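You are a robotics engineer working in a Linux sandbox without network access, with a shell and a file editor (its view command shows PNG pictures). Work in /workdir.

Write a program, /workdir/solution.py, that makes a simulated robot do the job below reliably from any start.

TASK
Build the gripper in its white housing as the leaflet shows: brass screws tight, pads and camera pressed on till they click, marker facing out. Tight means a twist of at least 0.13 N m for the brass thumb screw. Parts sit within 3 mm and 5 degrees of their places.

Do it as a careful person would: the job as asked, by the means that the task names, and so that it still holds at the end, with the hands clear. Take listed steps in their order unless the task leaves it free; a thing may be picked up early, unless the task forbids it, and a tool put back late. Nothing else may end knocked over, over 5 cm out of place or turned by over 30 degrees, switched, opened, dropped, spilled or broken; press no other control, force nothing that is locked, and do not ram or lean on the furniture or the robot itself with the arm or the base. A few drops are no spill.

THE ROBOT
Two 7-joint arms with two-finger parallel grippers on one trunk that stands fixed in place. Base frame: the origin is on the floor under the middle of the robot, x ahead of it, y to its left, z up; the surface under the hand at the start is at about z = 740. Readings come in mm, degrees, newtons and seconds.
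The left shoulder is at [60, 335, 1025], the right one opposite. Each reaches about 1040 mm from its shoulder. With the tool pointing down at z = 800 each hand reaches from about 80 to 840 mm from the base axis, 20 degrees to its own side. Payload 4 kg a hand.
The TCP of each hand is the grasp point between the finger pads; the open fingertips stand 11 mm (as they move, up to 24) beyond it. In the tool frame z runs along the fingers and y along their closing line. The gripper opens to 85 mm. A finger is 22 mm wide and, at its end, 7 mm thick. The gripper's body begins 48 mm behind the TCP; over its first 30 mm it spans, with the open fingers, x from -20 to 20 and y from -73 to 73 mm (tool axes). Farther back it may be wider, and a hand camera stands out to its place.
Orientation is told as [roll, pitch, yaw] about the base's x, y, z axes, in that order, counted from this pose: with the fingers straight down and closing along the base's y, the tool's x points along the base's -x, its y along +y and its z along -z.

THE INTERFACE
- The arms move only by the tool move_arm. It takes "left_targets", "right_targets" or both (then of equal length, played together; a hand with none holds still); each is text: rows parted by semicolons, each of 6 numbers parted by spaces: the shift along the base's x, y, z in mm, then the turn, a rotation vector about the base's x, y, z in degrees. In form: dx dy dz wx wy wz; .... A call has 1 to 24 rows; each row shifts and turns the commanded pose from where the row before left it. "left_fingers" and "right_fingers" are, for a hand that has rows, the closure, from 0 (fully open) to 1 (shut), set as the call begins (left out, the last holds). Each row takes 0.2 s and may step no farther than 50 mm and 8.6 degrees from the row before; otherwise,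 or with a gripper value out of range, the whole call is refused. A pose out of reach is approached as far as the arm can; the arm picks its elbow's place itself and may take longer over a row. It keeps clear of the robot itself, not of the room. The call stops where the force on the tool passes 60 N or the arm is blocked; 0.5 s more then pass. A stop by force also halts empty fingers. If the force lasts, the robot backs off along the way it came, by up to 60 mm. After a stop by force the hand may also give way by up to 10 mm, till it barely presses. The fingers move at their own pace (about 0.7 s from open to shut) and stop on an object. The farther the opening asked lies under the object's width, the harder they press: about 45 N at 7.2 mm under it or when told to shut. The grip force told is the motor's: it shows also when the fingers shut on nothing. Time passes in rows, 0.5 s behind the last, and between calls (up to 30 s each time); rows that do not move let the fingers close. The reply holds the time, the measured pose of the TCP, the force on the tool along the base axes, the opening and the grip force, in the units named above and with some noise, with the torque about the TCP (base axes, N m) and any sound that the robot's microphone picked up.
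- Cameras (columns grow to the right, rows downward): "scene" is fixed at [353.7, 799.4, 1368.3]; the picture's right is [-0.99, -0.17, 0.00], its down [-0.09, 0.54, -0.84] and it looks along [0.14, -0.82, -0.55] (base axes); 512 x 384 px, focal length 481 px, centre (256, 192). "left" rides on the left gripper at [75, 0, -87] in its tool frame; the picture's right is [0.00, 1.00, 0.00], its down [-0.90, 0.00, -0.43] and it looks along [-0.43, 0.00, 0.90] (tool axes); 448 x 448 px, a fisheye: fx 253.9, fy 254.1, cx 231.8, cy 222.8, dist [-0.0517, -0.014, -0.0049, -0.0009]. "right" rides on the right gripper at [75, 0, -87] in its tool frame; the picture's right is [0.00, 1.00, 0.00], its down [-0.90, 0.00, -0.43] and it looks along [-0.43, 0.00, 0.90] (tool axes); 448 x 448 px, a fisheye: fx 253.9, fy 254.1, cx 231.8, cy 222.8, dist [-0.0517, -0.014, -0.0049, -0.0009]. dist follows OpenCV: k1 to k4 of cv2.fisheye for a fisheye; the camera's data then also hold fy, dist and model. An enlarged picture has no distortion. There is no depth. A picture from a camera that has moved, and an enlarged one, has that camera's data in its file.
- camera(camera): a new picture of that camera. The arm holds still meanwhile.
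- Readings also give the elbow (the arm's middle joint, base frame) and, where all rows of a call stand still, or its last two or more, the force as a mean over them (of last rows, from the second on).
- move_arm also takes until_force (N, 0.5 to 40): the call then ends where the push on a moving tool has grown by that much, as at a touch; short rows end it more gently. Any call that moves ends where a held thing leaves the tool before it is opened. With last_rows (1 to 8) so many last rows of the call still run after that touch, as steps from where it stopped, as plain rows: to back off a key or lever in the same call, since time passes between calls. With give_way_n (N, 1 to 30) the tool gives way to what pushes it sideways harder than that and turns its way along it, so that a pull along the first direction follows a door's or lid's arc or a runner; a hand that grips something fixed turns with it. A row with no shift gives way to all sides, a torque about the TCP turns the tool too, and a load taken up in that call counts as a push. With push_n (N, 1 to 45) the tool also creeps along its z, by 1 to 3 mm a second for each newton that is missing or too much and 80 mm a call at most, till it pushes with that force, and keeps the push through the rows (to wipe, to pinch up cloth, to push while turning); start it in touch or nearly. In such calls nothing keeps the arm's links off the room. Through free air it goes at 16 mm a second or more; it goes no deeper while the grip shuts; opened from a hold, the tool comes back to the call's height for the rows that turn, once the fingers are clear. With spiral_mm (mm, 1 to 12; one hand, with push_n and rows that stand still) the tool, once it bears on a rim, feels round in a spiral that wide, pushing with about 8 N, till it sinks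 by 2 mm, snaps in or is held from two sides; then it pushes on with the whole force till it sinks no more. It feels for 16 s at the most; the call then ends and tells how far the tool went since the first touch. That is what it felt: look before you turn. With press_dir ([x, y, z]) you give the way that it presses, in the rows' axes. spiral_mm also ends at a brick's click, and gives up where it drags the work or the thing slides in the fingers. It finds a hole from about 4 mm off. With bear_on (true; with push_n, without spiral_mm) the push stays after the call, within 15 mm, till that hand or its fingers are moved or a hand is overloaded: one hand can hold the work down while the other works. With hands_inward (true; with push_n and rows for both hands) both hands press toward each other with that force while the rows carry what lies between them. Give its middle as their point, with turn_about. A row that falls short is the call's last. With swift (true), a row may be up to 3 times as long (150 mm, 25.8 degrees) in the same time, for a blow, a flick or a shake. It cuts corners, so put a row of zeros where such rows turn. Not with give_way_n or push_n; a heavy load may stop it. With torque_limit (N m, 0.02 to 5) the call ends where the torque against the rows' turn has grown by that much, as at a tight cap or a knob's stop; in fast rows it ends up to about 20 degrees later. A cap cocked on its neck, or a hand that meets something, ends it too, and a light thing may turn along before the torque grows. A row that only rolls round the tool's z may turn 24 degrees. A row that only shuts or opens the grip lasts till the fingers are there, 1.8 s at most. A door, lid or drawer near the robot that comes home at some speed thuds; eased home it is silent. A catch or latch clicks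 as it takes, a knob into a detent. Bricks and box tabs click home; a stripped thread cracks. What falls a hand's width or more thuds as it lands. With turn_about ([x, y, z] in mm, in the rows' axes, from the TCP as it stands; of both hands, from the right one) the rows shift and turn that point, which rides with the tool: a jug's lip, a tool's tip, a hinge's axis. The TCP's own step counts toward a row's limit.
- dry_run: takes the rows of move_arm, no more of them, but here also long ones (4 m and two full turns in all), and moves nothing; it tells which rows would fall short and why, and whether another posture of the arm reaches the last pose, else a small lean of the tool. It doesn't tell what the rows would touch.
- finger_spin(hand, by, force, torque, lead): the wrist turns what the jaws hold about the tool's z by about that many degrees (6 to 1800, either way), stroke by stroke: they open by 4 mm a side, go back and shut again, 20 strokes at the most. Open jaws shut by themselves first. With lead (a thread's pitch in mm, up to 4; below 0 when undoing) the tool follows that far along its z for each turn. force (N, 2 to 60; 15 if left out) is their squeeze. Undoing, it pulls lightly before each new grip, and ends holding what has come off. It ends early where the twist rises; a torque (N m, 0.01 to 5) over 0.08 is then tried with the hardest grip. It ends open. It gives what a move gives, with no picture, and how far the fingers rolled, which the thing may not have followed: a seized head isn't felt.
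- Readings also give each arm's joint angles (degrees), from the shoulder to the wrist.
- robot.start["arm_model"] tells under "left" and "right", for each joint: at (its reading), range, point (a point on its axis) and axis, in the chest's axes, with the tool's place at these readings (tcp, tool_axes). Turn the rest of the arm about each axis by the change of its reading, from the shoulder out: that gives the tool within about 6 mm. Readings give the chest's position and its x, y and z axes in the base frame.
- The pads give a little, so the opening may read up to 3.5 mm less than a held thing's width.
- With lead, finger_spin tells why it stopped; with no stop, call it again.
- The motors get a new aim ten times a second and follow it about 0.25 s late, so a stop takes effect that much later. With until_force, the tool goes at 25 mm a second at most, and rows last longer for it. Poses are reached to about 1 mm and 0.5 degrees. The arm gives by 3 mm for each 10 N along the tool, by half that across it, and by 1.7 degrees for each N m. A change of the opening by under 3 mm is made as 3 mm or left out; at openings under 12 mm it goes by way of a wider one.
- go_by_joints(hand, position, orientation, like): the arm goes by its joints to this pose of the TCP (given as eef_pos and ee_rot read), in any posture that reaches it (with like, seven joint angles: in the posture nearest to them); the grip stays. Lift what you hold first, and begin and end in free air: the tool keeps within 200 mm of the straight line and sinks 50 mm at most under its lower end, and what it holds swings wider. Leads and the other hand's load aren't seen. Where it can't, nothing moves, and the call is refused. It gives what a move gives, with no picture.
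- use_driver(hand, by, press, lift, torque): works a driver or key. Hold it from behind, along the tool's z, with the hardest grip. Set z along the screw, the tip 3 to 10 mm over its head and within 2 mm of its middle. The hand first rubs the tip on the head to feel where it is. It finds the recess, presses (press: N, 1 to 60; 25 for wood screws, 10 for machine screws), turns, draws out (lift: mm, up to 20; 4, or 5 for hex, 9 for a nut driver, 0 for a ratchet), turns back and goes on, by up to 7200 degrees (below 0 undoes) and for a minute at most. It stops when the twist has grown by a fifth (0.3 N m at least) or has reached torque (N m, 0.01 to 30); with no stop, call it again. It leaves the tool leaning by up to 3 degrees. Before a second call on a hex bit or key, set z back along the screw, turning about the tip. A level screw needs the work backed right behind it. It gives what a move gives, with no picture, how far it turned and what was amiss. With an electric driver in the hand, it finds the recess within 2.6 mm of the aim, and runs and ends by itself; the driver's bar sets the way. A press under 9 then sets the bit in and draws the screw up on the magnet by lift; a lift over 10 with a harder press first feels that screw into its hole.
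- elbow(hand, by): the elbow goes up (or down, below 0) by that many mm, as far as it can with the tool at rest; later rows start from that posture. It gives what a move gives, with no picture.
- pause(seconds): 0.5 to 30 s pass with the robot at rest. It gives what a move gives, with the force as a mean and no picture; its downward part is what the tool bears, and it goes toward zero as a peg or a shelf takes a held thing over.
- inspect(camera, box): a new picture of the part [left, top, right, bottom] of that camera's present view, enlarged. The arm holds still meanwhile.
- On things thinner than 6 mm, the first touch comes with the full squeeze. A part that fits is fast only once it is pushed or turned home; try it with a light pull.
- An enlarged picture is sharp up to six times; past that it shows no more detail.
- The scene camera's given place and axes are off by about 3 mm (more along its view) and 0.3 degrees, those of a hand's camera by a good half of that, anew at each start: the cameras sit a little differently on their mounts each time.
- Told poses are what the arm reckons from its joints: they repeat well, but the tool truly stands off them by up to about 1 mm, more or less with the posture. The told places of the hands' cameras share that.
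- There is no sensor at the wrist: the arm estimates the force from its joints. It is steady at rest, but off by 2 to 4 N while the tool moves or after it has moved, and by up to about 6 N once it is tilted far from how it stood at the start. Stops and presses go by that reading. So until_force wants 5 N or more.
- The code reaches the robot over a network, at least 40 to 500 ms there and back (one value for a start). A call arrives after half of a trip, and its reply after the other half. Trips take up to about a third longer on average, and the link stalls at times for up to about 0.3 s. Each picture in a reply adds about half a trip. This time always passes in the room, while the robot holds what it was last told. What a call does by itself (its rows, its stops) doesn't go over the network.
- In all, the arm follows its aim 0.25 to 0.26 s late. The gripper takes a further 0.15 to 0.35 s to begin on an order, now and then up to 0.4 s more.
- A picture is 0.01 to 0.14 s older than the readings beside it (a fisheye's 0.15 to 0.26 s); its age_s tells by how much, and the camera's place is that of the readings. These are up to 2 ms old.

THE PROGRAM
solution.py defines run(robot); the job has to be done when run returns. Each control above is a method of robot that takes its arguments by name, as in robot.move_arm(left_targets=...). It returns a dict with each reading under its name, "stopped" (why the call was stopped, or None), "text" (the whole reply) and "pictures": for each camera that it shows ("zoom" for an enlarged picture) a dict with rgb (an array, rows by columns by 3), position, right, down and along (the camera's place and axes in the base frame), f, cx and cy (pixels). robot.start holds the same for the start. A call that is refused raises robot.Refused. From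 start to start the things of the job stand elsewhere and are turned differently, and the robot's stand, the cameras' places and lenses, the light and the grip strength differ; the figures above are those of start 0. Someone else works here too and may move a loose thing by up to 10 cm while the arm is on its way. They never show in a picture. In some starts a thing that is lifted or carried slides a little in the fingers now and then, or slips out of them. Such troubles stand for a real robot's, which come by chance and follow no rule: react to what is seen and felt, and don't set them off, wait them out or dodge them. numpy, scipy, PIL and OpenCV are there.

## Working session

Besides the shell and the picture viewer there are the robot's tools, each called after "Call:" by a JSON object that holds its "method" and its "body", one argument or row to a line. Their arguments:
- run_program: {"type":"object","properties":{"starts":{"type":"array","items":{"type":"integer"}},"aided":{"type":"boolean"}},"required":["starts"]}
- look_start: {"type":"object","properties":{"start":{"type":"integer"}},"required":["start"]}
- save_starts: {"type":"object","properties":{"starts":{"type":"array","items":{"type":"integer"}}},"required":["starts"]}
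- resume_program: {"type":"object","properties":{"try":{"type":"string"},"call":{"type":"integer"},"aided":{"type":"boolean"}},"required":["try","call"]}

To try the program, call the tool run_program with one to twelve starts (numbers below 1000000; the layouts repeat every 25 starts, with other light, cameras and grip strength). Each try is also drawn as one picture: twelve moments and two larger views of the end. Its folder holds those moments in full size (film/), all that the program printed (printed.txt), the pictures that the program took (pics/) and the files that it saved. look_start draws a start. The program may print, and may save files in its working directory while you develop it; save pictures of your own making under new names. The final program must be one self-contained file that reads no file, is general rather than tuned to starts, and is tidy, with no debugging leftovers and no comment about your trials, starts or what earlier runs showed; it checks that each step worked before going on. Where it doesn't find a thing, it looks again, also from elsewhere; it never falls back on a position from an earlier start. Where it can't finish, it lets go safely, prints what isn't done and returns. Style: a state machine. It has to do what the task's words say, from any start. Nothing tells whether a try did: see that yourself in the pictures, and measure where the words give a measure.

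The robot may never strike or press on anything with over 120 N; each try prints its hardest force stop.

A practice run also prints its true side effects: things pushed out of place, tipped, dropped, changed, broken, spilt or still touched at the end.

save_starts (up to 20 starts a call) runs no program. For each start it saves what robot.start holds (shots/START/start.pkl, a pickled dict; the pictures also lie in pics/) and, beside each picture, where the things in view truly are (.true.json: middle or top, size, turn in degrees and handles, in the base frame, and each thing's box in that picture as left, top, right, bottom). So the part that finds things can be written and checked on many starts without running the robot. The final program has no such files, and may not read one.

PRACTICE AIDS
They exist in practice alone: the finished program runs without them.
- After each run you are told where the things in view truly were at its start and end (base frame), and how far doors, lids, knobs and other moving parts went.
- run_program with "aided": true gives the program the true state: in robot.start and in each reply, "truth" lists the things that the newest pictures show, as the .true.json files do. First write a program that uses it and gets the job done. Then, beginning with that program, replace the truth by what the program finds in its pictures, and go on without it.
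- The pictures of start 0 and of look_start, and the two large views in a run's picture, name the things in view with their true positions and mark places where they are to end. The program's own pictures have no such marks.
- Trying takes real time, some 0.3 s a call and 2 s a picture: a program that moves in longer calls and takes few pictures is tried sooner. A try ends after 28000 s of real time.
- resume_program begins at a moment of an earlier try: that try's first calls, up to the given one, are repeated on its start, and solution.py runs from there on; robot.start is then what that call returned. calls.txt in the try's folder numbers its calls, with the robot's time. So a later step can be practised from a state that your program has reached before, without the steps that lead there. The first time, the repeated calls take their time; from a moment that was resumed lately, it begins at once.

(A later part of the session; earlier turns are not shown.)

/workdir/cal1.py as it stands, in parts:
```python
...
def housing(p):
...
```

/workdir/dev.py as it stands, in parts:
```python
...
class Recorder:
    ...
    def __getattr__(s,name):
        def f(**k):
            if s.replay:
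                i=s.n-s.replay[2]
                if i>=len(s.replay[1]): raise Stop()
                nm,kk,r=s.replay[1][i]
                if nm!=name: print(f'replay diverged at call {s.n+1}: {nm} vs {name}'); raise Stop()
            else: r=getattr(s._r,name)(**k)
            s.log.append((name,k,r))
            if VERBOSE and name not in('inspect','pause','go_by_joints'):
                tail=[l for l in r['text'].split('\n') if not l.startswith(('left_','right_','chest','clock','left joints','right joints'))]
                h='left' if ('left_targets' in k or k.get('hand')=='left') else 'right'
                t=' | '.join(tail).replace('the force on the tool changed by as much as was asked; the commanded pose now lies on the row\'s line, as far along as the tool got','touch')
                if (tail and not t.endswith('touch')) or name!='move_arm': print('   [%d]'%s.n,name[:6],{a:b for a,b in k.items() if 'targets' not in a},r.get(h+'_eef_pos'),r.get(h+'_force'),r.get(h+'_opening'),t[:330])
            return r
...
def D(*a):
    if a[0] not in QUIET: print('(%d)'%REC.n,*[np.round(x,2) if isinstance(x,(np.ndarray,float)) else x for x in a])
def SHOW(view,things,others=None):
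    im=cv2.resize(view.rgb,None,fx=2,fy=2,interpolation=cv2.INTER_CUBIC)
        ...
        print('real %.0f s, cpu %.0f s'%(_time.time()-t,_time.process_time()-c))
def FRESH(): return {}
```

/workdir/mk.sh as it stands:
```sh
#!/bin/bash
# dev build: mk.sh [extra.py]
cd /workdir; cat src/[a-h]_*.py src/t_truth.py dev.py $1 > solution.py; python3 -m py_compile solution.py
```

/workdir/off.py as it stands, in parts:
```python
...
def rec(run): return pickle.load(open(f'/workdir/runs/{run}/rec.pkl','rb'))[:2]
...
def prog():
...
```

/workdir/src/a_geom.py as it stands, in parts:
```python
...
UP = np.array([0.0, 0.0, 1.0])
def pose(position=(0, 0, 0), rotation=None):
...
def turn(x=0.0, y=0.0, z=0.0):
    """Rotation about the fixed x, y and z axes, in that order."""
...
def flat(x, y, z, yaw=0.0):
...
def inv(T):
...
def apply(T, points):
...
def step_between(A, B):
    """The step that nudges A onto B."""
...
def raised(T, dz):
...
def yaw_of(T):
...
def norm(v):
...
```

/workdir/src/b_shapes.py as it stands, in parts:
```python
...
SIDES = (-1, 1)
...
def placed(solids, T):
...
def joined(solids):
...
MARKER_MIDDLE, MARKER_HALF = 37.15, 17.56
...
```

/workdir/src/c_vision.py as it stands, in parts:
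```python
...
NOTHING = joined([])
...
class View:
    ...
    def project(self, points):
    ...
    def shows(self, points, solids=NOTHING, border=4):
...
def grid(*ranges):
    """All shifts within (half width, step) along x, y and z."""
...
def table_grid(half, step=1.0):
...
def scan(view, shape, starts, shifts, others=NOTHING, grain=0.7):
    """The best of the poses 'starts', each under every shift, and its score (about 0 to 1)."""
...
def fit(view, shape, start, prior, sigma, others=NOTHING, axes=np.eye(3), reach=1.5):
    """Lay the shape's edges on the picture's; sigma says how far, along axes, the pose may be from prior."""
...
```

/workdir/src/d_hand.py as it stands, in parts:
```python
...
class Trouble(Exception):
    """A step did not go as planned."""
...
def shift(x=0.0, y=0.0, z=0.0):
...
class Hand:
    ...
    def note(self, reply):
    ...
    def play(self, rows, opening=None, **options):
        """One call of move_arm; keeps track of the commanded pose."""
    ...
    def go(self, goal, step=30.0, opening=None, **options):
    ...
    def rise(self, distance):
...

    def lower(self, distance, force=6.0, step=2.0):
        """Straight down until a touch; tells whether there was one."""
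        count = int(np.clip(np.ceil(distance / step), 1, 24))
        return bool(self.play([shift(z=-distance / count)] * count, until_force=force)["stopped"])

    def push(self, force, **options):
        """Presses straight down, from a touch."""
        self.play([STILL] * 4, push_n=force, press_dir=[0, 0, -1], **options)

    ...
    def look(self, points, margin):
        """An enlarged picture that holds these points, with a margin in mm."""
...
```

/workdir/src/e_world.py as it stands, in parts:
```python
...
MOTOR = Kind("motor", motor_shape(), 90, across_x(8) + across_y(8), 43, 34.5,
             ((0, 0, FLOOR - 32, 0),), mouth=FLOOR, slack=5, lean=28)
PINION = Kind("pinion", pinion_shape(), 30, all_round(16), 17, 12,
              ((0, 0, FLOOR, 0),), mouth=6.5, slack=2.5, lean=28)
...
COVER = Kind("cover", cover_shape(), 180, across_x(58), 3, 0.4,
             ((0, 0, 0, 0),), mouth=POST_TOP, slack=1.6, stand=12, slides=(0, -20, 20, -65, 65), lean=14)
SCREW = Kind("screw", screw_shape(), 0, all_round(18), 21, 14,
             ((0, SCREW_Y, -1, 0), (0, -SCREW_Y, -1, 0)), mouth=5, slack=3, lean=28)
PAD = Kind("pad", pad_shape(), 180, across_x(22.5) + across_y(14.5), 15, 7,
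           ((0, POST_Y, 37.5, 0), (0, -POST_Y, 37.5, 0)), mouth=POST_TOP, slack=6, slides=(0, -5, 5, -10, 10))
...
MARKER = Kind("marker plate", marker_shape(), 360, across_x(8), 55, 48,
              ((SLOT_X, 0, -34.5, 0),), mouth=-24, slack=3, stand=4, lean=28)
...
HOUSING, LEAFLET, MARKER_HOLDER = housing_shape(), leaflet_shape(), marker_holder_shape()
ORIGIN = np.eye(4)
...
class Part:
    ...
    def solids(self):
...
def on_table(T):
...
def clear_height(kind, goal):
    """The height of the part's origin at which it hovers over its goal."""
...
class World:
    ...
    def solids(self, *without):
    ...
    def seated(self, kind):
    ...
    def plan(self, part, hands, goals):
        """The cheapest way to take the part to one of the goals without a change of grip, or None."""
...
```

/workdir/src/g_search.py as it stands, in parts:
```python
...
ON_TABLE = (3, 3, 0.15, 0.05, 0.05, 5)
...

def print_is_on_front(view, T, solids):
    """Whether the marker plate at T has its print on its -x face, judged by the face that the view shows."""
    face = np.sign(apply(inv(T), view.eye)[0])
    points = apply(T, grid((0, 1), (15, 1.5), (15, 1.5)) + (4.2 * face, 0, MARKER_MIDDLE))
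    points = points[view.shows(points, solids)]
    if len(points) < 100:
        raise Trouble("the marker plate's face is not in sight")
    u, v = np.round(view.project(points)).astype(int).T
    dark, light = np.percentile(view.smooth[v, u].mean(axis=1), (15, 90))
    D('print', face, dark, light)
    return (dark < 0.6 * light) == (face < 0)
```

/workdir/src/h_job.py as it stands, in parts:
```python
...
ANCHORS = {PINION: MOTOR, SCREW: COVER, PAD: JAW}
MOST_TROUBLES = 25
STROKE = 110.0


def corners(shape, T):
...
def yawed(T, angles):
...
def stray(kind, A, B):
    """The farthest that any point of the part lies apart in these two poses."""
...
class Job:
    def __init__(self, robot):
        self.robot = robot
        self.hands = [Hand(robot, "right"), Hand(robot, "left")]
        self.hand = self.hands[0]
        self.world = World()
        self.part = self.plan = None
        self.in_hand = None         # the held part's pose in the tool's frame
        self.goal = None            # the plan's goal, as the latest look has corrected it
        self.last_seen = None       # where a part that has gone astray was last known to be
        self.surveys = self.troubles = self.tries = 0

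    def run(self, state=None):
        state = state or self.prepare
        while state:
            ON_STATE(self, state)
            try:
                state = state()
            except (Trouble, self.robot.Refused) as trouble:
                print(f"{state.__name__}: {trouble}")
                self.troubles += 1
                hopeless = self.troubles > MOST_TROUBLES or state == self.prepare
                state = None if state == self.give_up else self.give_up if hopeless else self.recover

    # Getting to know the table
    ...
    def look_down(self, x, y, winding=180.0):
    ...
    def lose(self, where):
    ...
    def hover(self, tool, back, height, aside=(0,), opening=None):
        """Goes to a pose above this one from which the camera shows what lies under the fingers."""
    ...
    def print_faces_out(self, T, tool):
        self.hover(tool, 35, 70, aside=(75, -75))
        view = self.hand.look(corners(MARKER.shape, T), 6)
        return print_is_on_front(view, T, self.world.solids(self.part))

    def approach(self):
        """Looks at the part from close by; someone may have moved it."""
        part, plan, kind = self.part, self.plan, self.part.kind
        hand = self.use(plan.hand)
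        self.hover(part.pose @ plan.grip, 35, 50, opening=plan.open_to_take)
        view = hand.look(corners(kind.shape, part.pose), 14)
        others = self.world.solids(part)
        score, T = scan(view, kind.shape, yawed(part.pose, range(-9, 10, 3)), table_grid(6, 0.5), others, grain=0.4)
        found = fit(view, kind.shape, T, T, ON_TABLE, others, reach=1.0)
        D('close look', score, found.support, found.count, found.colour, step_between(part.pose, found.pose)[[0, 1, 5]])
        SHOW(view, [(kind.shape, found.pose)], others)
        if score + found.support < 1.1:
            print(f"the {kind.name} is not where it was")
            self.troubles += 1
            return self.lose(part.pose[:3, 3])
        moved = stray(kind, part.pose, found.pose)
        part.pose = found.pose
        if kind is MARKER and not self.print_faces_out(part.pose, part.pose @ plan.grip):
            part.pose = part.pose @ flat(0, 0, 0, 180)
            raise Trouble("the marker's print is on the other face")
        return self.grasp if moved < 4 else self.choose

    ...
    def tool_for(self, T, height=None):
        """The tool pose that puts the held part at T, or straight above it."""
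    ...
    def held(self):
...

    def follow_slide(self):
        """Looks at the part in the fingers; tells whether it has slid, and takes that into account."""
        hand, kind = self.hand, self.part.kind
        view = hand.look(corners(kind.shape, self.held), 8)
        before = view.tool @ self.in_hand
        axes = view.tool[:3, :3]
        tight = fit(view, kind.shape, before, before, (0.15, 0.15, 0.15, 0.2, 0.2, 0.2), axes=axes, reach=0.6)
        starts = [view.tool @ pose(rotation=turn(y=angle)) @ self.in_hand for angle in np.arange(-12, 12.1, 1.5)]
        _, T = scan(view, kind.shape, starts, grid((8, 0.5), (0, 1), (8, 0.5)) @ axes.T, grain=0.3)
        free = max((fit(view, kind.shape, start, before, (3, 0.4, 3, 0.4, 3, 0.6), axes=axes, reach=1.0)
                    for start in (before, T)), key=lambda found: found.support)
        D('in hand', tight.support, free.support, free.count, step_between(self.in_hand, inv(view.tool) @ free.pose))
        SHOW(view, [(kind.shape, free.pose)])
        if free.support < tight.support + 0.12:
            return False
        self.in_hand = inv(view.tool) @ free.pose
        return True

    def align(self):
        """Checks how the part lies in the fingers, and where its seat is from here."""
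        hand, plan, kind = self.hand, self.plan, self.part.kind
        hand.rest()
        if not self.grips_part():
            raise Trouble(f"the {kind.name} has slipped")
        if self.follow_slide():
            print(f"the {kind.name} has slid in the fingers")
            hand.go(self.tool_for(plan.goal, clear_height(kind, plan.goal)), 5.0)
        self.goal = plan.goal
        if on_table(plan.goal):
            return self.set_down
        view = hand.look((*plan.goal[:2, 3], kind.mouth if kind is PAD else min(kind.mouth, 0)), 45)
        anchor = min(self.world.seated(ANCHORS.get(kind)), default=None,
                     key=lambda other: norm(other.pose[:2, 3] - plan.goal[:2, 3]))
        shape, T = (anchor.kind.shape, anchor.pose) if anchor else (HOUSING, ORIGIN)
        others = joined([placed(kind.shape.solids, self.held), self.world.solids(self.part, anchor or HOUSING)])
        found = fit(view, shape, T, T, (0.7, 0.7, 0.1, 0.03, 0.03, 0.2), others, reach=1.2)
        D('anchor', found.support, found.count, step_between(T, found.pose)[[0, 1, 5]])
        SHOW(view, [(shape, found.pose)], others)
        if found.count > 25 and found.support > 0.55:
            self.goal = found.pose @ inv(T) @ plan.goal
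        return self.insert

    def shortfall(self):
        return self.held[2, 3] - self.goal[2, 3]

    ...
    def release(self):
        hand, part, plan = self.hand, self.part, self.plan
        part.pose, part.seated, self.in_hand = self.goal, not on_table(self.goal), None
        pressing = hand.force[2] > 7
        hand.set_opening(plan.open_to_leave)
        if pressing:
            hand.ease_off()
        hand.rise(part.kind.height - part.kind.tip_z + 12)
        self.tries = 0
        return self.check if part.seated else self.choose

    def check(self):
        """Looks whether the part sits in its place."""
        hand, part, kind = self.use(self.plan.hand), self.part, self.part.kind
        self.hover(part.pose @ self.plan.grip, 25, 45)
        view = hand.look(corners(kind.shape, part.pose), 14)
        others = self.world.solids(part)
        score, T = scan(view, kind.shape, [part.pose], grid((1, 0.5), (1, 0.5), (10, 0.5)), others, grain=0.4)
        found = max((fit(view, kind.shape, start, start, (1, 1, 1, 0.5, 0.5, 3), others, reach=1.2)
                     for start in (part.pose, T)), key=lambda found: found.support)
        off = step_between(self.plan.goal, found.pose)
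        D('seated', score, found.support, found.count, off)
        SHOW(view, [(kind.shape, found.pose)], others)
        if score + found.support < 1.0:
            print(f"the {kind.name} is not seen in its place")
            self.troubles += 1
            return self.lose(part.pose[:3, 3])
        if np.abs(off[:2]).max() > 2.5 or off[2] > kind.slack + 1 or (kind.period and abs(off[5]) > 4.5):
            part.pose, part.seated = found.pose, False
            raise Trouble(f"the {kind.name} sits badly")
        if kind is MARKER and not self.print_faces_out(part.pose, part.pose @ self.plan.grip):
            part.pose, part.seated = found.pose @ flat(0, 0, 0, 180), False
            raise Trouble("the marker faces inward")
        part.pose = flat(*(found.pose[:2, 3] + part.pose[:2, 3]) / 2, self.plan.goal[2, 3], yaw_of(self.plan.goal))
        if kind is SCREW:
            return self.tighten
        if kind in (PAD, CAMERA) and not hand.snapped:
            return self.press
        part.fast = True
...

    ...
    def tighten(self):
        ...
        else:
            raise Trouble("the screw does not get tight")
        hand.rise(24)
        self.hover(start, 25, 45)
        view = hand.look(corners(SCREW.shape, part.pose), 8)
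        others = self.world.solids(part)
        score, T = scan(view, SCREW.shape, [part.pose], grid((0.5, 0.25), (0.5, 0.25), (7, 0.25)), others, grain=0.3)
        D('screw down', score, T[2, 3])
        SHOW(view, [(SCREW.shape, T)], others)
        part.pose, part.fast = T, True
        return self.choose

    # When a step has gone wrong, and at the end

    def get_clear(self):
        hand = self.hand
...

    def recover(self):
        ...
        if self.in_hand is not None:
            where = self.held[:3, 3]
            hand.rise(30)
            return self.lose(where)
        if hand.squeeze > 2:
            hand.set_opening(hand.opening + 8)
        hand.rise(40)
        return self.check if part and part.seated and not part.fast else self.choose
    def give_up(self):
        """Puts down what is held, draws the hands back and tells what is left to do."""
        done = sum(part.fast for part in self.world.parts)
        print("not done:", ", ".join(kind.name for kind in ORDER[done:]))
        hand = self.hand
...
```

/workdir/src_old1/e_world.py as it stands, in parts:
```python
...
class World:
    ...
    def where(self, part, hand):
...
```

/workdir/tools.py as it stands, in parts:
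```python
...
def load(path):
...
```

View /workdir/my/m.png

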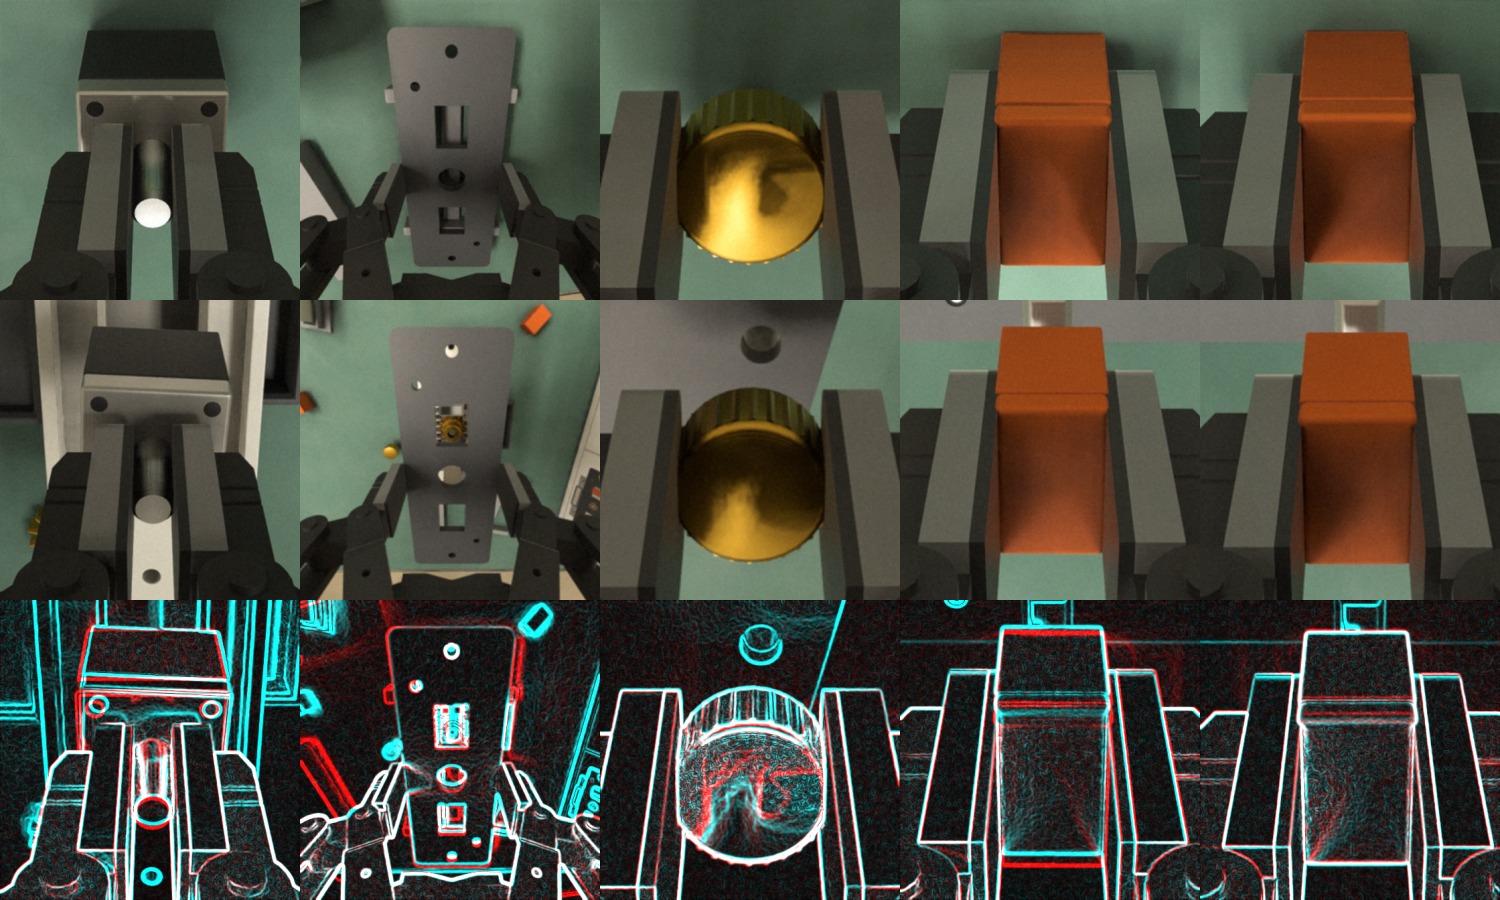

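```bash
cd /workdir && cat > ed.py <<'E'
def sub(p,pairs):
    p=p if '.' in p else [f'/workdir/src/{f}' for f in __import__('os').listdir('/workdir/src') if f.startswith(p+'_')][0]
    s=open(p).read()
    for a,b in pairs:
        if isinstance(a,tuple):
            assert s.count(a[0])==1,(p,a[0],s.count(a[0])); i=s.index(a[0]); j=s.index(a[1],i+1) if a[1] else len(s); s=s[:i]+b+s[j:]
        else:
            assert s.count(a)==1,(p,a,s.count(a)); s=s.replace(a,b)
    open(p,'w').write(s)
E
python3 - <<'E'
from ed import sub
sub('g',[(('def print_is_on_front',None),'''def print_is_on_front(view, T, solids):
    """Whether the marker plate at T has its print on its -x face; a print has a black frame inside a white rim."""
    face = np.sign(apply(inv(T), view.eye)[0])
    sides = [(k, along) for k in SIDES for along in np.linspace(-0.6, 0.6, 9)] + [(along, 1) for along in (-0.5, 0, 0.5)]
    frame, rim = (apply(T, [(4.2 * face, size * y, MARKER_MIDDLE + size * z) for y, z in sides])
                  for size in (MARKER_HALF - 2.5, MARKER_HALF + 2.5))
    seen = view.shows(frame, solids) & view.shows(rim, solids)
    if seen.sum() < 8:
        raise Trouble("the marker plate's face is not in sight")
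    frame, rim = (view.smooth[tuple(np.round(view.project(points[seen])).astype(int).T[::-1])].mean(axis=1)
                  for points in (frame, rim))
    D('print', face, np.median(frame / rim))
    return (np.median(frame / rim) < 0.6) == (face < 0)
''')])
sub('d',[(('''    def lower(self''','''    def push('''),'''    def lower(self, distance, force=6.0):
        """Straight down until a touch; the hand then bears no more than lightly."""
        count = int(np.clip(np.ceil(distance / 2), 1, 24))
        self.play([shift(z=-distance / count)] * count, until_force=force)
        if (lag := self.tool[2, 3] - self.aim[2, 3]) > 1:
            self.play([shift(z=lag - 0.5)])

''')])
sub('h',[
('''                print(f"{state.__name__}: {trouble}")
                self.troubles += 1
                hopeless = self.troubles > MOST_TROUBLES or state == self.prepare
                state = None if state == self.give_up else self.give_up if hopeless else self.recover
''','''                self.complain(trouble)
                state = {self.prepare: self.give_up, self.give_up: None}.get(state, self.recover)
            if self.troubles > MOST_TROUBLES and not self.given_up:
                state = self.give_up

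    def complain(self, trouble):
        print(trouble)
        self.troubles += 1
'''),
('''        self.surveys = self.troubles = self.tries = 0
''','''        self.surveys = self.troubles = self.tries = 0
        self.given_up = False
'''),
('''        self.hover(tool, 35, 70, aside=(75, -75))
''','''        front = -75 * np.sign(tool[:2, 1] @ T[:2, 0])
        self.hover(tool, 35, 70, aside=(front, -front))
'''),
('''            print(f"the {kind.name} is not where it was")
            self.troubles += 1
''','''            self.complain(f"the {kind.name} is not where it was")
'''),
('''            raise Trouble("the marker's print is on the other face")
''','''            self.complain("the marker's print is on its other face")
            return self.choose
'''),
(('    def follow_slide','    def align'),'''    def follow_slide(self):
        """Looks at the part in the fingers, and takes into account how it has slid: mostly straight down."""
        hand, kind = self.hand, self.part.kind
        view = hand.look(corners(kind.shape, self.held), 8)
        before, axes = view.tool @ self.in_hand, view.tool[:3, :3]
        spin = 3 if self.plan.width < 20 and kind in (MOTOR, PINION) else 0.1
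        _, T = scan(view, kind.shape, [before], grid((0, 1), (0, 1), (6, 0.25)) - 3 * UP, grain=0.3)
        found = max((fit(view, kind.shape, start, before, (0.02, 0.02, 3, 0.05, 0.05, spin), reach=0.8)
                     for start in (before, T)), key=lambda one: one.support)
        starts = [view.tool @ pose(rotation=turn(y=angle)) @ self.in_hand for angle in np.arange(-15, 15.1, 1.5)]
        _, T = scan(view, kind.shape, starts, grid((8, 0.5), (0, 1), (8, 0.5)) @ axes.T, grain=0.3)
        free = fit(view, kind.shape, T, before, (3, 0.4, 3, 0.4, 3, 0.6), axes=axes, reach=1.0)
        D('in hand', found.support, found.count, step_between(before, found.pose)[[2, 5]], 'free', free.support, step_between(self.in_hand, inv(view.tool) @ free.pose))
        if free.support > found.support + (0.15 if kind.radius > 20 else 0.35):
            found = free
        SHOW(view, [(kind.shape, found.pose)])
        self.in_hand = inv(view.tool) @ found.pose
        return stray(kind, before, found.pose)

    def sight_seat(self, T, anchor, load=NOTHING):
        """The pose T, corrected by a look at what it sits on: the seated part 'anchor', or else the housing."""
        kind = self.part.kind
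        view = self.hand.look((*T[:2, 3], kind.mouth if kind is PAD else min(kind.mouth, 0)), 45)
        shape, place = (anchor.kind.shape, anchor.pose) if anchor else (HOUSING, ORIGIN)
        others = joined([load, self.world.solids(self.part, anchor or HOUSING)])
        found = fit(view, shape, place, place, (0.7, 0.7, 0.1, 0.03, 0.03, 0.2), others, reach=1.2)
        D('anchor', found.support, found.count, step_between(place, found.pose)[[0, 1, 5]])
        SHOW(view, [(shape, found.pose)], others)
        return found.pose @ inv(place) @ T if found.count > 35 and found.support > 0.55 else T

'''),
(('        if self.follow_slide():','    def shortfall'),'''        if self.follow_slide() > 3:
            hand.go(self.tool_for(plan.goal, clear_height(kind, plan.goal)), 5.0)
        self.goal = plan.goal
        if on_table(plan.goal):
            return self.set_down
        anchor = min(self.world.seated(ANCHORS.get(kind)), default=None,
                     key=lambda other: norm(other.pose[:2, 3] - plan.goal[:2, 3]))
        self.goal = self.sight_seat(plan.goal, anchor, placed(kind.shape.solids, self.held))
        return self.insert

'''),
('''        part.pose, part.seated, self.in_hand = self.goal, not on_table(self.goal), None
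''','''        part.pose, part.seated, self.in_hand = plan.goal, not on_table(plan.goal), None
'''),
(('        score, T = scan(view, kind.shape, [part.pose], grid((1, 0.5), (1, 0.5), (10, 0.5))','        if kind is MARKER and not self.print_faces_out(part.pose, part.pose @ self.plan.grip)'),
'''        score, T = scan(view, kind.shape, yawed(part.pose, range(-8, 9, 2)), table_grid(7, 0.5), others, grain=0.4)
        found = fit(view, kind.shape, T, T, ON_TABLE, others, reach=1.0)
        off = step_between(part.pose, found.pose)
        D('seated', score, found.support, found.count, off[[0, 1, 5]])
        SHOW(view, [(kind.shape, found.pose)], others)
        if score + found.support < 1.05:
            self.complain(f"the {kind.name} is not seen in its place")
            return self.lose(part.pose[:3, 3])
        if norm(off[:2]) > 2.8 or (kind.period > 30 and abs(off[5]) > 4.5):
            _, T = scan(view, kind.shape, [part.pose], grid((1, 0.5), (1, 0.5), (8, 0.5)) + 8 * UP, others, grain=0.4)
            high = fit(view, kind.shape, T, T, (1, 1, 1, 2, 2, 3), others, reach=1.2)
            part.pose, part.seated = max(found, high, key=lambda one: one.support).pose, False
            self.complain(f"the {kind.name} sits badly")
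            return self.choose
'''),
('''            part.pose, part.seated = found.pose @ flat(0, 0, 0, 180), False
            raise Trouble("the marker faces inward")
        part.pose = flat(*(found.pose[:2, 3] + part.pose[:2, 3]) / 2, self.plan.goal[2, 3], yaw_of(self.plan.goal))
''','''            part.pose, part.seated = part.pose @ flat(0, 0, 0, 180), False
            self.complain("the marker faces inward")
            return self.choose
'''),
(('''        hand.rise(24)
''','''    # When a step has gone wrong'''),'''        hand.rise(24)
        self.hover(start, 45, 45)
        seat = self.sight_seat(part.pose, self.world.seated(COVER)[0], part.solids)
        view = hand.look(corners(SCREW.shape, seat), 8)
        _, T = scan(view, SCREW.shape, [seat], grid((0, 1), (0, 1), (7, 0.25)), self.world.solids(part), grain=0.3)
        D('screw down', _, T[2, 3])
        SHOW(view, [(SCREW.shape, T)])
        if T[2, 3] > SCREW_HOME + 2.5:
            raise Trouble("the screw is not all the way down")
        part.pose, part.fast = raised(part.pose, SCREW_HOME - part.pose[2, 3]), True
        return self.choose

'''),
('STROKE = 110.0\n','STROKE = 110.0\nSCREW_HOME = -5.5\n'),
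('''            where = self.held[:3, 3]
            hand.rise(30)
            return self.lose(where)
''','''            where = self.held[:3, 3]
            if norm(where[:2] - self.plan.goal[:2, 3]) < 6:
                return self.release
            hand.rise(30)
            return self.lose(where)
'''),
('''        done = sum(part.fast for part in self.world.parts)
        print("not done:"''','''        self.given_up = True
        done = sum(part.fast for part in self.world.parts)
        print("not done:"'''),
])
sub('/workdir/dev.py',[("""    if a[0] not in QUIET: print('(%d)'%REC.n,*[np.round(x,2) if isinstance(x,(np.ndarray,float)) else x for x in a])
""","""    if a[0] not in QUIET: LOG('(%d)'%REC.n,*[np.round(x,2) if isinstance(x,(np.ndarray,float)) else x for x in a])
_print=print; TO_SCREEN=False
def LOG(*a):
    if TO_SCREEN or REC.replay: _print(*a)
    else:
        with open('log.txt','a') as f: _print(*a,file=f)
def print(*a):
    _print('(%d)'%REC.n,*a)
    if not(TO_SCREEN or REC.replay): LOG('(%d) !!'%REC.n,*a)
"""),("print('   [%d]'%s.n","LOG('   [%d]'%s.n"),
("            s.log.append((name,k,r))\n","""            s.log.append((name,k,r))
            if 'truth' in r: s.truth=r['truth']
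"""),
("def FRESH(): return {}","def FRESH(): return {'given_up':False}")])
E
cat > x.py <<'E'
_f=Job.finish
def finish(job):
    if 'truth' in REC.start:
        job.look_down(0,0); LOG([t for t in REC.log[-1][2].get('truth',[]) if 'screw' in str(t) or 'pad' in str(t)])
    return _f(job)
Job.finish=finish
E
./mk.sh x.py && cat > t4.py <<'E'
"""re-run follow_slide offline on recorded align pictures"""
from off import *
g=prog(); g['D']=lambda *a:print('  ',*[np.round(x,2) if isinstance(x,(np.ndarray,float)) else x for x in a]); g['SHOW']=lambda *a:None
run=sys.argv[1]; S=pickle.load(open(f'runs/{run}/snaps.pkl','rb')); R=pickle.load(open(f'runs/{run}/rec.pkl','rb')); g['REC']=None
for n in sorted(S):
    for nm,b in S[n]:
        if nm!='align' or R[1][n+1-R[2]][0]!='inspect': continue
        job=g['Job'].__new__(g['Job']); job.__dict__.update(g['_load'](b)); h=job.hand
        h.note(R[1][n-R[2]][2]); h.rested=True; h.call=lambda *a,**k:R[1][n+1-R[2]][2]
        print(n+2,job.part.kind.name,end=''); job.follow_slide()
E
python3 t4.py 021_start0; python3 t4.py 021_start1
```

```text
93 motor   in hand 0.65 88 [-0.51  1.17] free 0.88 [-0.77  0.07  1.39  0.   -0.31 -1.06]
117 pinion   in hand 0.78 59 [-0.02 -0.15] free 0.87 [-0.71 -0.01  0.54 -0.05 -0.9  -0.04]
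138 jaw   in hand 0.83 115 [-0.31 -0.09] free 0.91 [-0.18 -0.23 -0.02  0.32  0.1  -0.18]
161 jaw   in hand 0.91 160 [-0.31 -0.01] free 0.94 [ 0.08  0.13  0.36 -0.3   0.45 -0.17]
183 cover   in hand 0.91 195 [ 0.03 -0.  ] free 0.92 [ 0.04 -0.03 -0.04  0.04  0.01  0.01]
205 screw   in hand 0.4 70 [ 0.13 -0.  ] free 0.67 [-0.93  0.01 -0.75  0.45 -4.02  0.09]
282 screw   in hand 0.32 63 [-0.47 -0.  ] free 0.47 [ -6.94  -0.28  -2.32   0.05 -17.76   0.08]
293 screw   in hand 0.49 61 [-0.15 -0.  ] free 0.54 [ -6.76   0.11  -0.29  -0.4  -14.29  -0.53]
304 screw   in hand 0.3 61 [-1.02 -0.  ] free 0.56 [-3.86 -0.03 -0.22 -0.23 -8.81 -0.29]
315 screw   in hand 0.3 60 [-0.68  0.  ] free 0.46 [-3.22  0.21  1.56 -0.28 -5.26 -0.35]
326 screw   in hand 0.18 51 [-10.01  -0.  ] free 0.66 [ 1.96  0.04  0.28 -0.03  0.88 -0.04]
337 screw   in hand 0.66 53 [ 0.06 -0.  ] free 0.71 [-2.15  0.05 -1.42 -0.07 -5.86 -0.11]
92 motor   in hand 0.62 103 [-1.04 -3.12] free 0.54 [ 1.46 -0.39 -2.39  0.41 -0.31  2.43]
115 pinion   in hand 0.84 56 [0.03 0.34] free 0.84 [-0.39 -0.01  0.34  0.1  -0.33 -0.19]
138 jaw   in hand 0.89 108 [-0.12 -0.1 ] free 0.9 [-0.39 -0.04  0.4  -0.05 -0.13 -0.15]
160 jaw   in hand 0.88 160 [-0.15 -0.02] free 0.87 [ 0.21 -0.04  0.77 -0.03  1.87  0.2 ]
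181 cover   in hand 0.81 193 [-2.59 -0.03] free 0.85 [ 0.14 -0.07  2.49  0.    0.07  0.06]
205 screw   in hand 0.46 70 [-0.02 -0.  ] free 0.61 [ 0.83  0.19 -1.54 -0.38 -1.26 -0.01]
280 screw   in hand 0.44 63 [-0.06 -0.  ] free 0.59 [ 1.33  0.32 -2.09 -0.22 -0.15 -0.06]
306 screw   in hand 0.33 66 [-0.84  0.  ] free 0.73 [-0.37 -0.38  2.28 -0.07  1.82  0.  ]
385 pad   in hand 0.42 33 [-1.9   0.12] free 0.78 [-0.65 -0.05  3.15 -0.07  0.19  0.12]
422 pad   in hand 0.52 48 [ 0.16 -0.06] free 0.84 [-0.85  0.16  1.77  0.11  0.92 -0.2 ]
464 camera   in hand 0.75 126 [-0.02 -0.01] free 0.75 [ 0.17 -0.05 -0.21  0.08 -0.02  0.08]
504 marker plate   in hand 0.87 87 [0.05 0.09] free 0.95 [-1.22 -0.09  0.69  0.05 -0.69 -0.05]
```

```bash
cd /workdir && python3 - <<'E'
from ed import sub
sub('h',[("if free.support > found.support + (0.15 if kind.radius > 20 else 0.35):","if free.support > found.support + 0.15 and (kind.radius > 20 or found.support < 0.28):")])
E
./mk.sh x.py
```

```text
(no output)
```

Call:
{"method": "run_program", "body": {
  "starts": [2],
  "aided": true
}}

```text
start 2: the program ran to its end; ended at 947 s after 464 calls; force stops 0; side effects: none; picture: runs/022_start2/film.png
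truly, at the start (base frame, mm): gripper motor middle [527.0, 137.0, 764.0], turned -32.0 degrees; brass pinion middle [381.0, 38.0, 750.0], turned -151.0 degrees; toothed jaw middle [682.0, 143.0, 773.0], turned -162.0 degrees; toothed jaw middle [733.0, -92.0, 773.0], turned -74.0 degrees; gripper cover middle [705.0, -236.0, 754.0], turned -93.0 degrees; marker plate middle [504.0, 70.0, 774.0], turned -101.0 degrees; finger pad middle [499.0, -125.0, 751.0], turned 85.0 degrees; finger pad middle [542.0, -290.0, 751.0], turned 17.0 degrees; brass thumb screw middle [511.0, -58.0, 753.0], turned 169.0 degrees; brass thumb screw middle [714.0, 50.0, 753.0], turned -41.0 degrees; wrist camera middle [532.0, -2.0, 753.0], turned 60.0 degrees; cover screw holder middle [585.0, -200.0, 747.0], turned -90.0 degrees; marker plate holder middle [504.0, 70.0, 747.0], turned -101.0 degrees; cover rest middle [705.0, -236.0, 746.0], turned -93.0 degrees; white home button middle [505.0, 355.0, 747.0], turned -90.0 degrees; black ring light middle [469.0, -487.0, 747.0], turned -90.0 degrees
truly, at the end (base frame, mm): gripper motor middle [615.0, -20.0, 800.0], turned -90.0 degrees; brass pinion middle [616.0, -20.0, 818.0], turned -154.0 degrees; toothed jaw middle [623.0, -30.0, 841.0], turned -90.0 degrees; toothed jaw middle [606.0, -11.0, 841.0], turned 90.0 degrees; gripper cover middle [615.0, -20.0, 821.0], turned -90.0 degrees; marker plate middle [504.0, 70.0, 774.0], turned -101.0 degrees; finger pad middle [499.0, -125.0, 751.0], turned 85.0 degrees; finger pad middle [542.0, -290.0, 751.0], turned 17.0 degrees; brass thumb screw middle [546.0, -97.0, 749.0], turned 175.0 degrees; brass thumb screw middle [615.0, 52.0, 826.0], turned -132.0 degrees; wrist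 camera middle [532.0, -2.0, 753.0], turned 60.0 degrees; black ring light middle [469.0, -487.0, 747.0], turned -90.0 degrees; blue camera body middle [367.0, -610.0, 761.0], turned -80.0 degrees; green run button middle [505.0, 475.0, 747.0], turned -90.0 degrees; black grip button middle [505.0, 415.0, 747.0], turned -90.0 degrees; white home button middle [505.0, 355.0, 747.0], turned -90.0 degrees
(204) the screw is not between the fingers
(211) the screw is not where it was
(230) the screw is not between the fingers
(241) the screw is not between the fingers
(248) the screw is not where it was
(455) not found: screw
(455) not done: screw, pad, pad, camera, marker plate
(464) real 754 s, cpu 88 s
```

```bash
cd /workdir; cut -c1-200 runs/022_start2/log.txt | sed -n '/plan screw/,$p' | head -40; python3 - <<'E'
from off import *
s,log=rec('022_start2')
last=None
for i,(n,k,r) in enumerate(log):
    if 'truth' in r:
        T=r['truth']; T=T['things'] if isinstance(T,dict) and 'things' in T else T
        if isinstance(T,dict): T=[t for v in T.values() for t in (v['things'] if isinstance(v,dict) else v)]
        S=[t for t in T if 'thumb' in t['name']]
        if 180<i<262 and S: print(i+1,n,[(t['centre']) for t in S])
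        if S: last=S
print(last)
E
```

```text
(196) plan screw left 0.08 -0.0 [ 0. 72. -1.] -30.0 lean 0.0
(200) close look 1.05 0.58 78 1.0 [-0.6  -0.31 -3.95]
(204) !! the screw is not between the fingers
(208) plan screw left 0.07 -0.0 [ 0. 72. -1.] -30.0 lean 0.0
(211) close look 0.08 0.0 80 0.0 [-1.   5.5 -6. ]
(211) !! the screw is not where it was
(218) world scr 99,69 | pad -116,-104 | pad -73,-269 | cam -82,19 | mar -111,91 | scr -72,-78 (off 52) missing []
(218) plan screw left 0.11 -0.0 [ 0. 72. -1.] -60.0 lean 0.0
(222) close look 0.89 0.3 81 1.0 [  4.15  -4.24 -17.33]
(222) plan screw right 0.11 -0.0 [  0. -72.  -1.] 15.0 lean 0.0
(226) close look 0.89 0.24 82 1.0 [ 0.62  1.53 -2.64]
(230) !! the screw is not between the fingers
(234) plan screw right 0.12 -0.0 [  0. -72.  -1.] 15.0 lean 0.0
(237) close look 0.87 0.35 81 1.0 [  1.32   0.18 -10.72]
(241) !! the screw is not between the fingers
(245) plan screw right 0.11 -0.0 [  0. -72.  -1.] 0.0 lean 0.0
(248) close look 0.76 0.26 78 0.92 [ 0.06 -0.53  5.7 ]
(248) !! the screw is not where it was
(254) world scr 99,69 | pad -116,-104 | pad -73,-269 | cam -82,19 | mar -111,91 missing ['screw']
(257) world scr 99,69 | pad -116,-104 | pad -73,-269 | cam -82,19 | mar -111,91 missing ['screw']
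(260) world scr 99,69 | pad -116,-104 | pad -73,-269 | cam -82,19 | mar -111,91 missing ['screw']
(263) world scr 99,69 | pad -116,-104 | pad -73,-269 | cam -82,19 | mar -111,91 missing ['screw']
(263) plan screw left 1.16 0.0 [ 0. 72. -1.] -60.0 lean 3.5
(267) close look 1.05 0.53 78 1.0 [-0.04 -0.21  4.62]
(272) gripped 17.9 31.5 0.53 68 [-0.25  0.25 -0.03  0.12 -0.21  0.27]
(276) in hand 0.42 67 [ 0.06 -0.  ] free 0.64 [ 0.17 -0.04 -1.66  0.02 -3.34  0.  ]
(277) anchor 0.65 68 [0.48 0.37 0.21]
(280) lowered [-0.19 -0.56  0.3   0.13 -0.12 -0.16] [ 0.4 -0.4  1.4]
(286) seated 1.06 0.35 80 [ 0.12 -0.01 -6.2 ]
   [335] finger {'hand': 'right', 'by': 40, 'force': 60, 'torque': 0.14} [614.6, 52.9, 853.3] [0.5, 2.0, -0.6] 27.7 fingers rolled: 2.0 | strokes: 2 | stopped: the twist at the wrist rose to the torqu
(335) strokes 17.5 17.9 17.9 17.9 17.9 17.9 17.5 17.5 17.9 17.9 17.9 17.9 17.9 17.9 17.5 17.5 17.9 17.9 17.9 17.9 17.9 17.9 [-0.13  0.94 -0.43]
(340) anchor 0.72 76 [ 0.34  0.54 -0.09]
(341) screw down 0.97 -4.28
(379) world pad -116,-104 | pad -73,-269 | cam -82,19 | mar -111,91 missing ['screw']
(417) world pad -116,-104 | pad -73,-269 | cam -82,19 | mar -111,91 missing ['screw']
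(455) world pad -116,-104 | pad -73,-269 | cam -82,19 | mar -111,91 missing ['screw']
(455) !! not found: screw
(455) !! not done: screw, pad, pad, camera, marker plate
[{'name': 'finger pad', 'centre': [499.0, -125.0, 751.0], 'size': [15.0, 23.0, 22.0], 'yaw': 85.0, 'tilt': 0, 'foot_top_z': [740.0, 762.0]}, {'name': 'finger pad', 'centre': [542.0, -290.0, 751.0], 's
(464) !! real 754 s, cpu 88 s
182 pause [[511.0, -58.0, 753.0], [714.0, 50.0, 753.0]]
183 inspect [[511.0, -58.0, 753.0], [714.0, 50.0, 753.0]]
184 move_arm [[511.0, -58.0, 753.0], [714.0, 50.0, 753.0]]
185 move_arm [[511.0, -58.0, 753.0], [714.0, 50.0, 753.0]]
186 pause [[511.0, -58.0, 753.0], [714.0, 50.0, 753.0]]
187 inspect [[511.0, -58.0, 753.0], [714.0, 50.0, 753.0]]
188 inspect [[511.0, -58.0, 753.0], [714.0, 50.0, 753.0]]
189 move_arm [[511.0, -58.0, 753.0], [714.0, 50.0, 753.0]]
190 move_arm [[511.0, -58.0, 753.0], [714.0, 50.0, 753.0]]
191 move_arm [[511.0, -58.0, 753.0], [714.0, 50.0, 753.0]]
192 pause [[511.0, -58.0, 753.0], [714.0, 50.0, 753.0]]
193 move_arm [[511.0, -58.0, 753.0], [714.0, 50.0, 753.0]]
194 move_arm [[511.0, -58.0, 753.0], [714.0, 50.0, 753.0]]
195 pause [[511.0, -58.0, 753.0], [714.0, 50.0, 753.0]]
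196 inspect [[511.0, -58.0, 753.0], [714.0, 50.0, 753.0]]
197 move_arm [[511.0, -58.0, 753.0], [714.0, 50.0, 753.0]]
198 move_arm [[511.0, -58.0, 753.0], [714.0, 50.0, 753.0]]
199 pause [[511.0, -58.0, 753.0], [714.0, 50.0, 753.0]]
200 inspect [[511.0, -58.0, 753.0], [714.0, 50.0, 753.0]]
201 move_arm [[541.0, -96.0, 747.0], [714.0, 50.0, 753.0]]
202 move_arm [[541.0, -96.0, 747.0], [714.0, 50.0, 753.0]]
203 move_arm [[541.0, -96.0, 747.0], [714.0, 50.0, 753.0]]
204 pause [[541.0, -96.0, 747.0], [714.0, 50.0, 753.0]]
205 pause [[541.0, -96.0, 747.0], [714.0, 50.0, 753.0]]
206 move_arm [[541.0, -96.0, 747.0], [714.0, 50.0, 753.0]]
207 pause [[541.0, -96.0, 747.0], [714.0, 50.0, 753.0]]
208 move_arm [[541.0, -96.0, 747.0], [714.0, 50.0, 753.0]]
209 move_arm [[541.0, -96.0, 747.0], [714.0, 50.0, 753.0]]
210 pause [[541.0, -96.0, 747.0], [714.0, 50.0, 753.0]]
211 inspect [[541.0, -96.0, 747.0], [714.0, 50.0, 753.0]]
212 move_arm [[541.0, -96.0, 747.0], [714.0, 50.0, 753.0]]
213 move_arm [[541.0, -96.0, 747.0], [714.0, 50.0, 753.0]]
214 pause [[541.0, -96.0, 747.0], [714.0, 50.0, 753.0]]
215 inspect [[541.0, -96.0, 747.0], [714.0, 50.0, 753.0]]
216 move_arm [[541.0, -96.0, 747.0], [714.0, 50.0, 753.0]]
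217 pause [[541.0, -96.0, 747.0], [714.0, 50.0, 753.0]]
218 inspect [[541.0, -96.0, 747.0], [714.0, 50.0, 753.0]]
219 move_arm [[541.0, -96.0, 747.0], [714.0, 50.0, 753.0]]
220 move_arm [[541.0, -96.0, 747.0], [714.0, 50.0, 753.0]]
221 pause [[541.0, -96.0, 747.0], [714.0, 50.0, 753.0]]
222 inspect [[541.0, -96.0, 747.0], [714.0, 50.0, 753.0]]
223 move_arm [[541.0, -96.0, 747.0], [714.0, 50.0, 753.0]]
224 move_arm [[541.0, -96.0, 747.0], [714.0, 50.0, 753.0]]
225 pause [[541.0, -96.0, 747.0], [714.0, 50.0, 753.0]]
226 inspect [[541.0, -96.0, 747.0], [714.0, 50.0, 753.0]]
227 move_arm [[541.0, -96.0, 747.0], [714.0, 50.0, 753.0]]
228 move_arm [[541.0, -96.0, 747.0], [714.0, 50.0, 753.0]]
229 move_arm [[546.0, -96.0, 747.0], [714.0, 50.0, 753.0]]
230 pause [[546.0, -96.0, 747.0], [714.0, 50.0, 753.0]]
231 pause [[546.0, -96.0, 747.0], [714.0, 50.0, 753.0]]
232 move_arm [[545.0, -95.0, 747.0], [714.0, 50.0, 753.0]]
233 pause [[545.0, -95.0, 747.0], [714.0, 50.0, 753.0]]
234 move_arm [[545.0, -95.0, 747.0], [714.0, 50.0, 753.0]]
235 move_arm [[545.0, -95.0, 747.0], [714.0, 50.0, 753.0]]
236 pause [[545.0, -95.0, 747.0], [714.0, 50.0, 753.0]]
237 inspect [[545.0, -95.0, 747.0], [714.0, 50.0, 753.0]]
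238 move_arm [[545.0, -95.0, 747.0], [714.0, 50.0, 753.0]]
239 move_arm [[545.0, -95.0, 747.0], [714.0, 50.0, 753.0]]
240 move_arm [[546.0, -95.0, 748.0], [714.0, 50.0, 753.0]]
241 pause [[546.0, -95.0, 748.0], [714.0, 50.0, 753.0]]
242 pause [[546.0, -95.0, 748.0], [714.0, 50.0, 753.0]]
243 move_arm [[546.0, -97.0, 749.0], [714.0, 50.0, 753.0]]
244 pause [[546.0, -97.0, 749.0], [714.0, 50.0, 753.0]]
245 move_arm [[546.0, -97.0, 749.0], [714.0, 50.0, 753.0]]
246 move_arm [[546.0, -97.0, 749.0], [714.0, 50.0, 753.0]]
247 pause [[546.0, -97.0, 749.0], [714.0, 50.0, 753.0]]
248 inspect [[546.0, -97.0, 749.0], [714.0, 50.0, 753.0]]
249 move_arm [[546.0, -97.0, 749.0], [714.0, 50.0, 753.0]]
250 pause [[546.0, -97.0, 749.0], [714.0, 50.0, 753.0]]
251 inspect [[546.0, -97.0, 749.0], [714.0, 50.0, 753.0]]
252 move_arm [[546.0, -97.0, 749.0], [714.0, 50.0, 753.0]]
253 pause [[546.0, -97.0, 749.0], [714.0, 50.0, 753.0]]
254 inspect [[546.0, -97.0, 749.0], [714.0, 50.0, 753.0]]
255 move_arm [[546.0, -97.0, 749.0], [714.0, 50.0, 753.0]]
256 pause [[546.0, -97.0, 749.0], [714.0, 50.0, 753.0]]
257 inspect [[546.0, -97.0, 749.0], [714.0, 50.0, 753.0]]
258 move_arm [[546.0, -97.0, 749.0], [714.0, 50.0, 753.0]]
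259 pause [[546.0, -97.0, 749.0], [714.0, 50.0, 753.0]]
260 inspect [[546.0, -97.0, 749.0], [714.0, 50.0, 753.0]]
261 move_arm [[546.0, -97.0, 749.0], [714.0, 50.0, 753.0]]
262 pause [[546.0, -97.0, 749.0], [714.0, 50.0, 753.0]]
[{'name': 'brass thumb screw', 'centre': [546.0, -97.0, 749.0], 'size': [18.0, 18.0, 26.0], 'yaw': 175.0, 'tilt': 90, 'foot_top_z': [739.0, 759.0]}, {'name': 'brass thumb screw', 'centre': [615.0, 52.0, 826.0], 'size': [18.0, 18.0, 26.0], 'yaw': -132.0, 'tilt': 0, 'foot_top_z': [813.0, 839.0]}]
```

```bash
cd /workdir && python3 mv.py 022_start2 3 0.45 200 r217 r237 r248 r254 r257; python3 - <<'E'
from off import *
s,log=rec('022_start2')
for i in (199,200,201,202):
    n,k,r=log[i]; print(i+1,n,{a:str(b)[:400] for a,b in k.items()},r.get('left_eef_pos'),r.get('left_force'),r.get('clock'),[ (t['centre'],t['tilt']) for t in r['truth'] if 'thumb' in t['name']] if isinstance(r['truth'],list) else '')
E
```

```text
200 inspect {'camera': 'left', 'box': '[184, 130, 273, 219]'} None None None [([511.0, -58.0, 753.0], 0), ([714.0, 50.0, 753.0], 0)]
201 move_arm {'left_targets': '26.942 -21.880 0.064 -0.020 0.027 -3.978; 0.000 0.000 0.000 0.000 0.000 0.000; 0.000 0.000 0.000 0.000 0.000 0.000; 0.076 0.004 -30.688 0.000 0.000 0.000', 'left_fingers': '0.6588235294117647'} [510.1, -58.9, 797.5] [0.8, 0.1, -0.2] 377.1 [([541.0, -96.0, 747.0], 65), ([714.0, 50.0, 753.0], 0)]
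202 move_arm {'left_targets': '0.010 0.001 -3.860 0.000 -0.000 0.000; 0.010 0.001 -3.860 -0.000 0.000 -0.000; 0.010 0.001 -3.860 -0.000 0.000 -0.000; 0.010 0.001 -3.860 -0.000 0.000 -0.000; 0.010 0.001 -3.860 0.000 -0.000 0.000', 'until_force': '7'} [510.6, -58.4, 777.5] [1.1, 0.5, 0.7] 378.9 [([541.0, -96.0, 747.0], 65), ([714.0, 50.0, 753.0], 0)]
203 move_arm {'left_targets': '0.000 0.000 0.000 0.000 0.000 0.000', 'left_fingers': '1.0'} [510.4, -58.3, 777.3] [1.2, 0.5, 0.8] 380.4 [([541.0, -96.0, 747.0], 65), ([714.0, 50.0, 753.0], 0)]Traceback (most recent call last):
  File "/workdir/mv.py", line 9, in <module>
    cv2.imwrite(f,cv2.resize(R[1][n-1-R[2]][2]['pictures']['zoom']['rgb'],None,fx=2,fy=2,interpolation=cv2.INTER_CUBIC)[...,::-1])
                             ~~~~~~~~~~~~~~~~~~~~~~~~~~~~~^^^^^^^^
KeyError: 'zoom'
```

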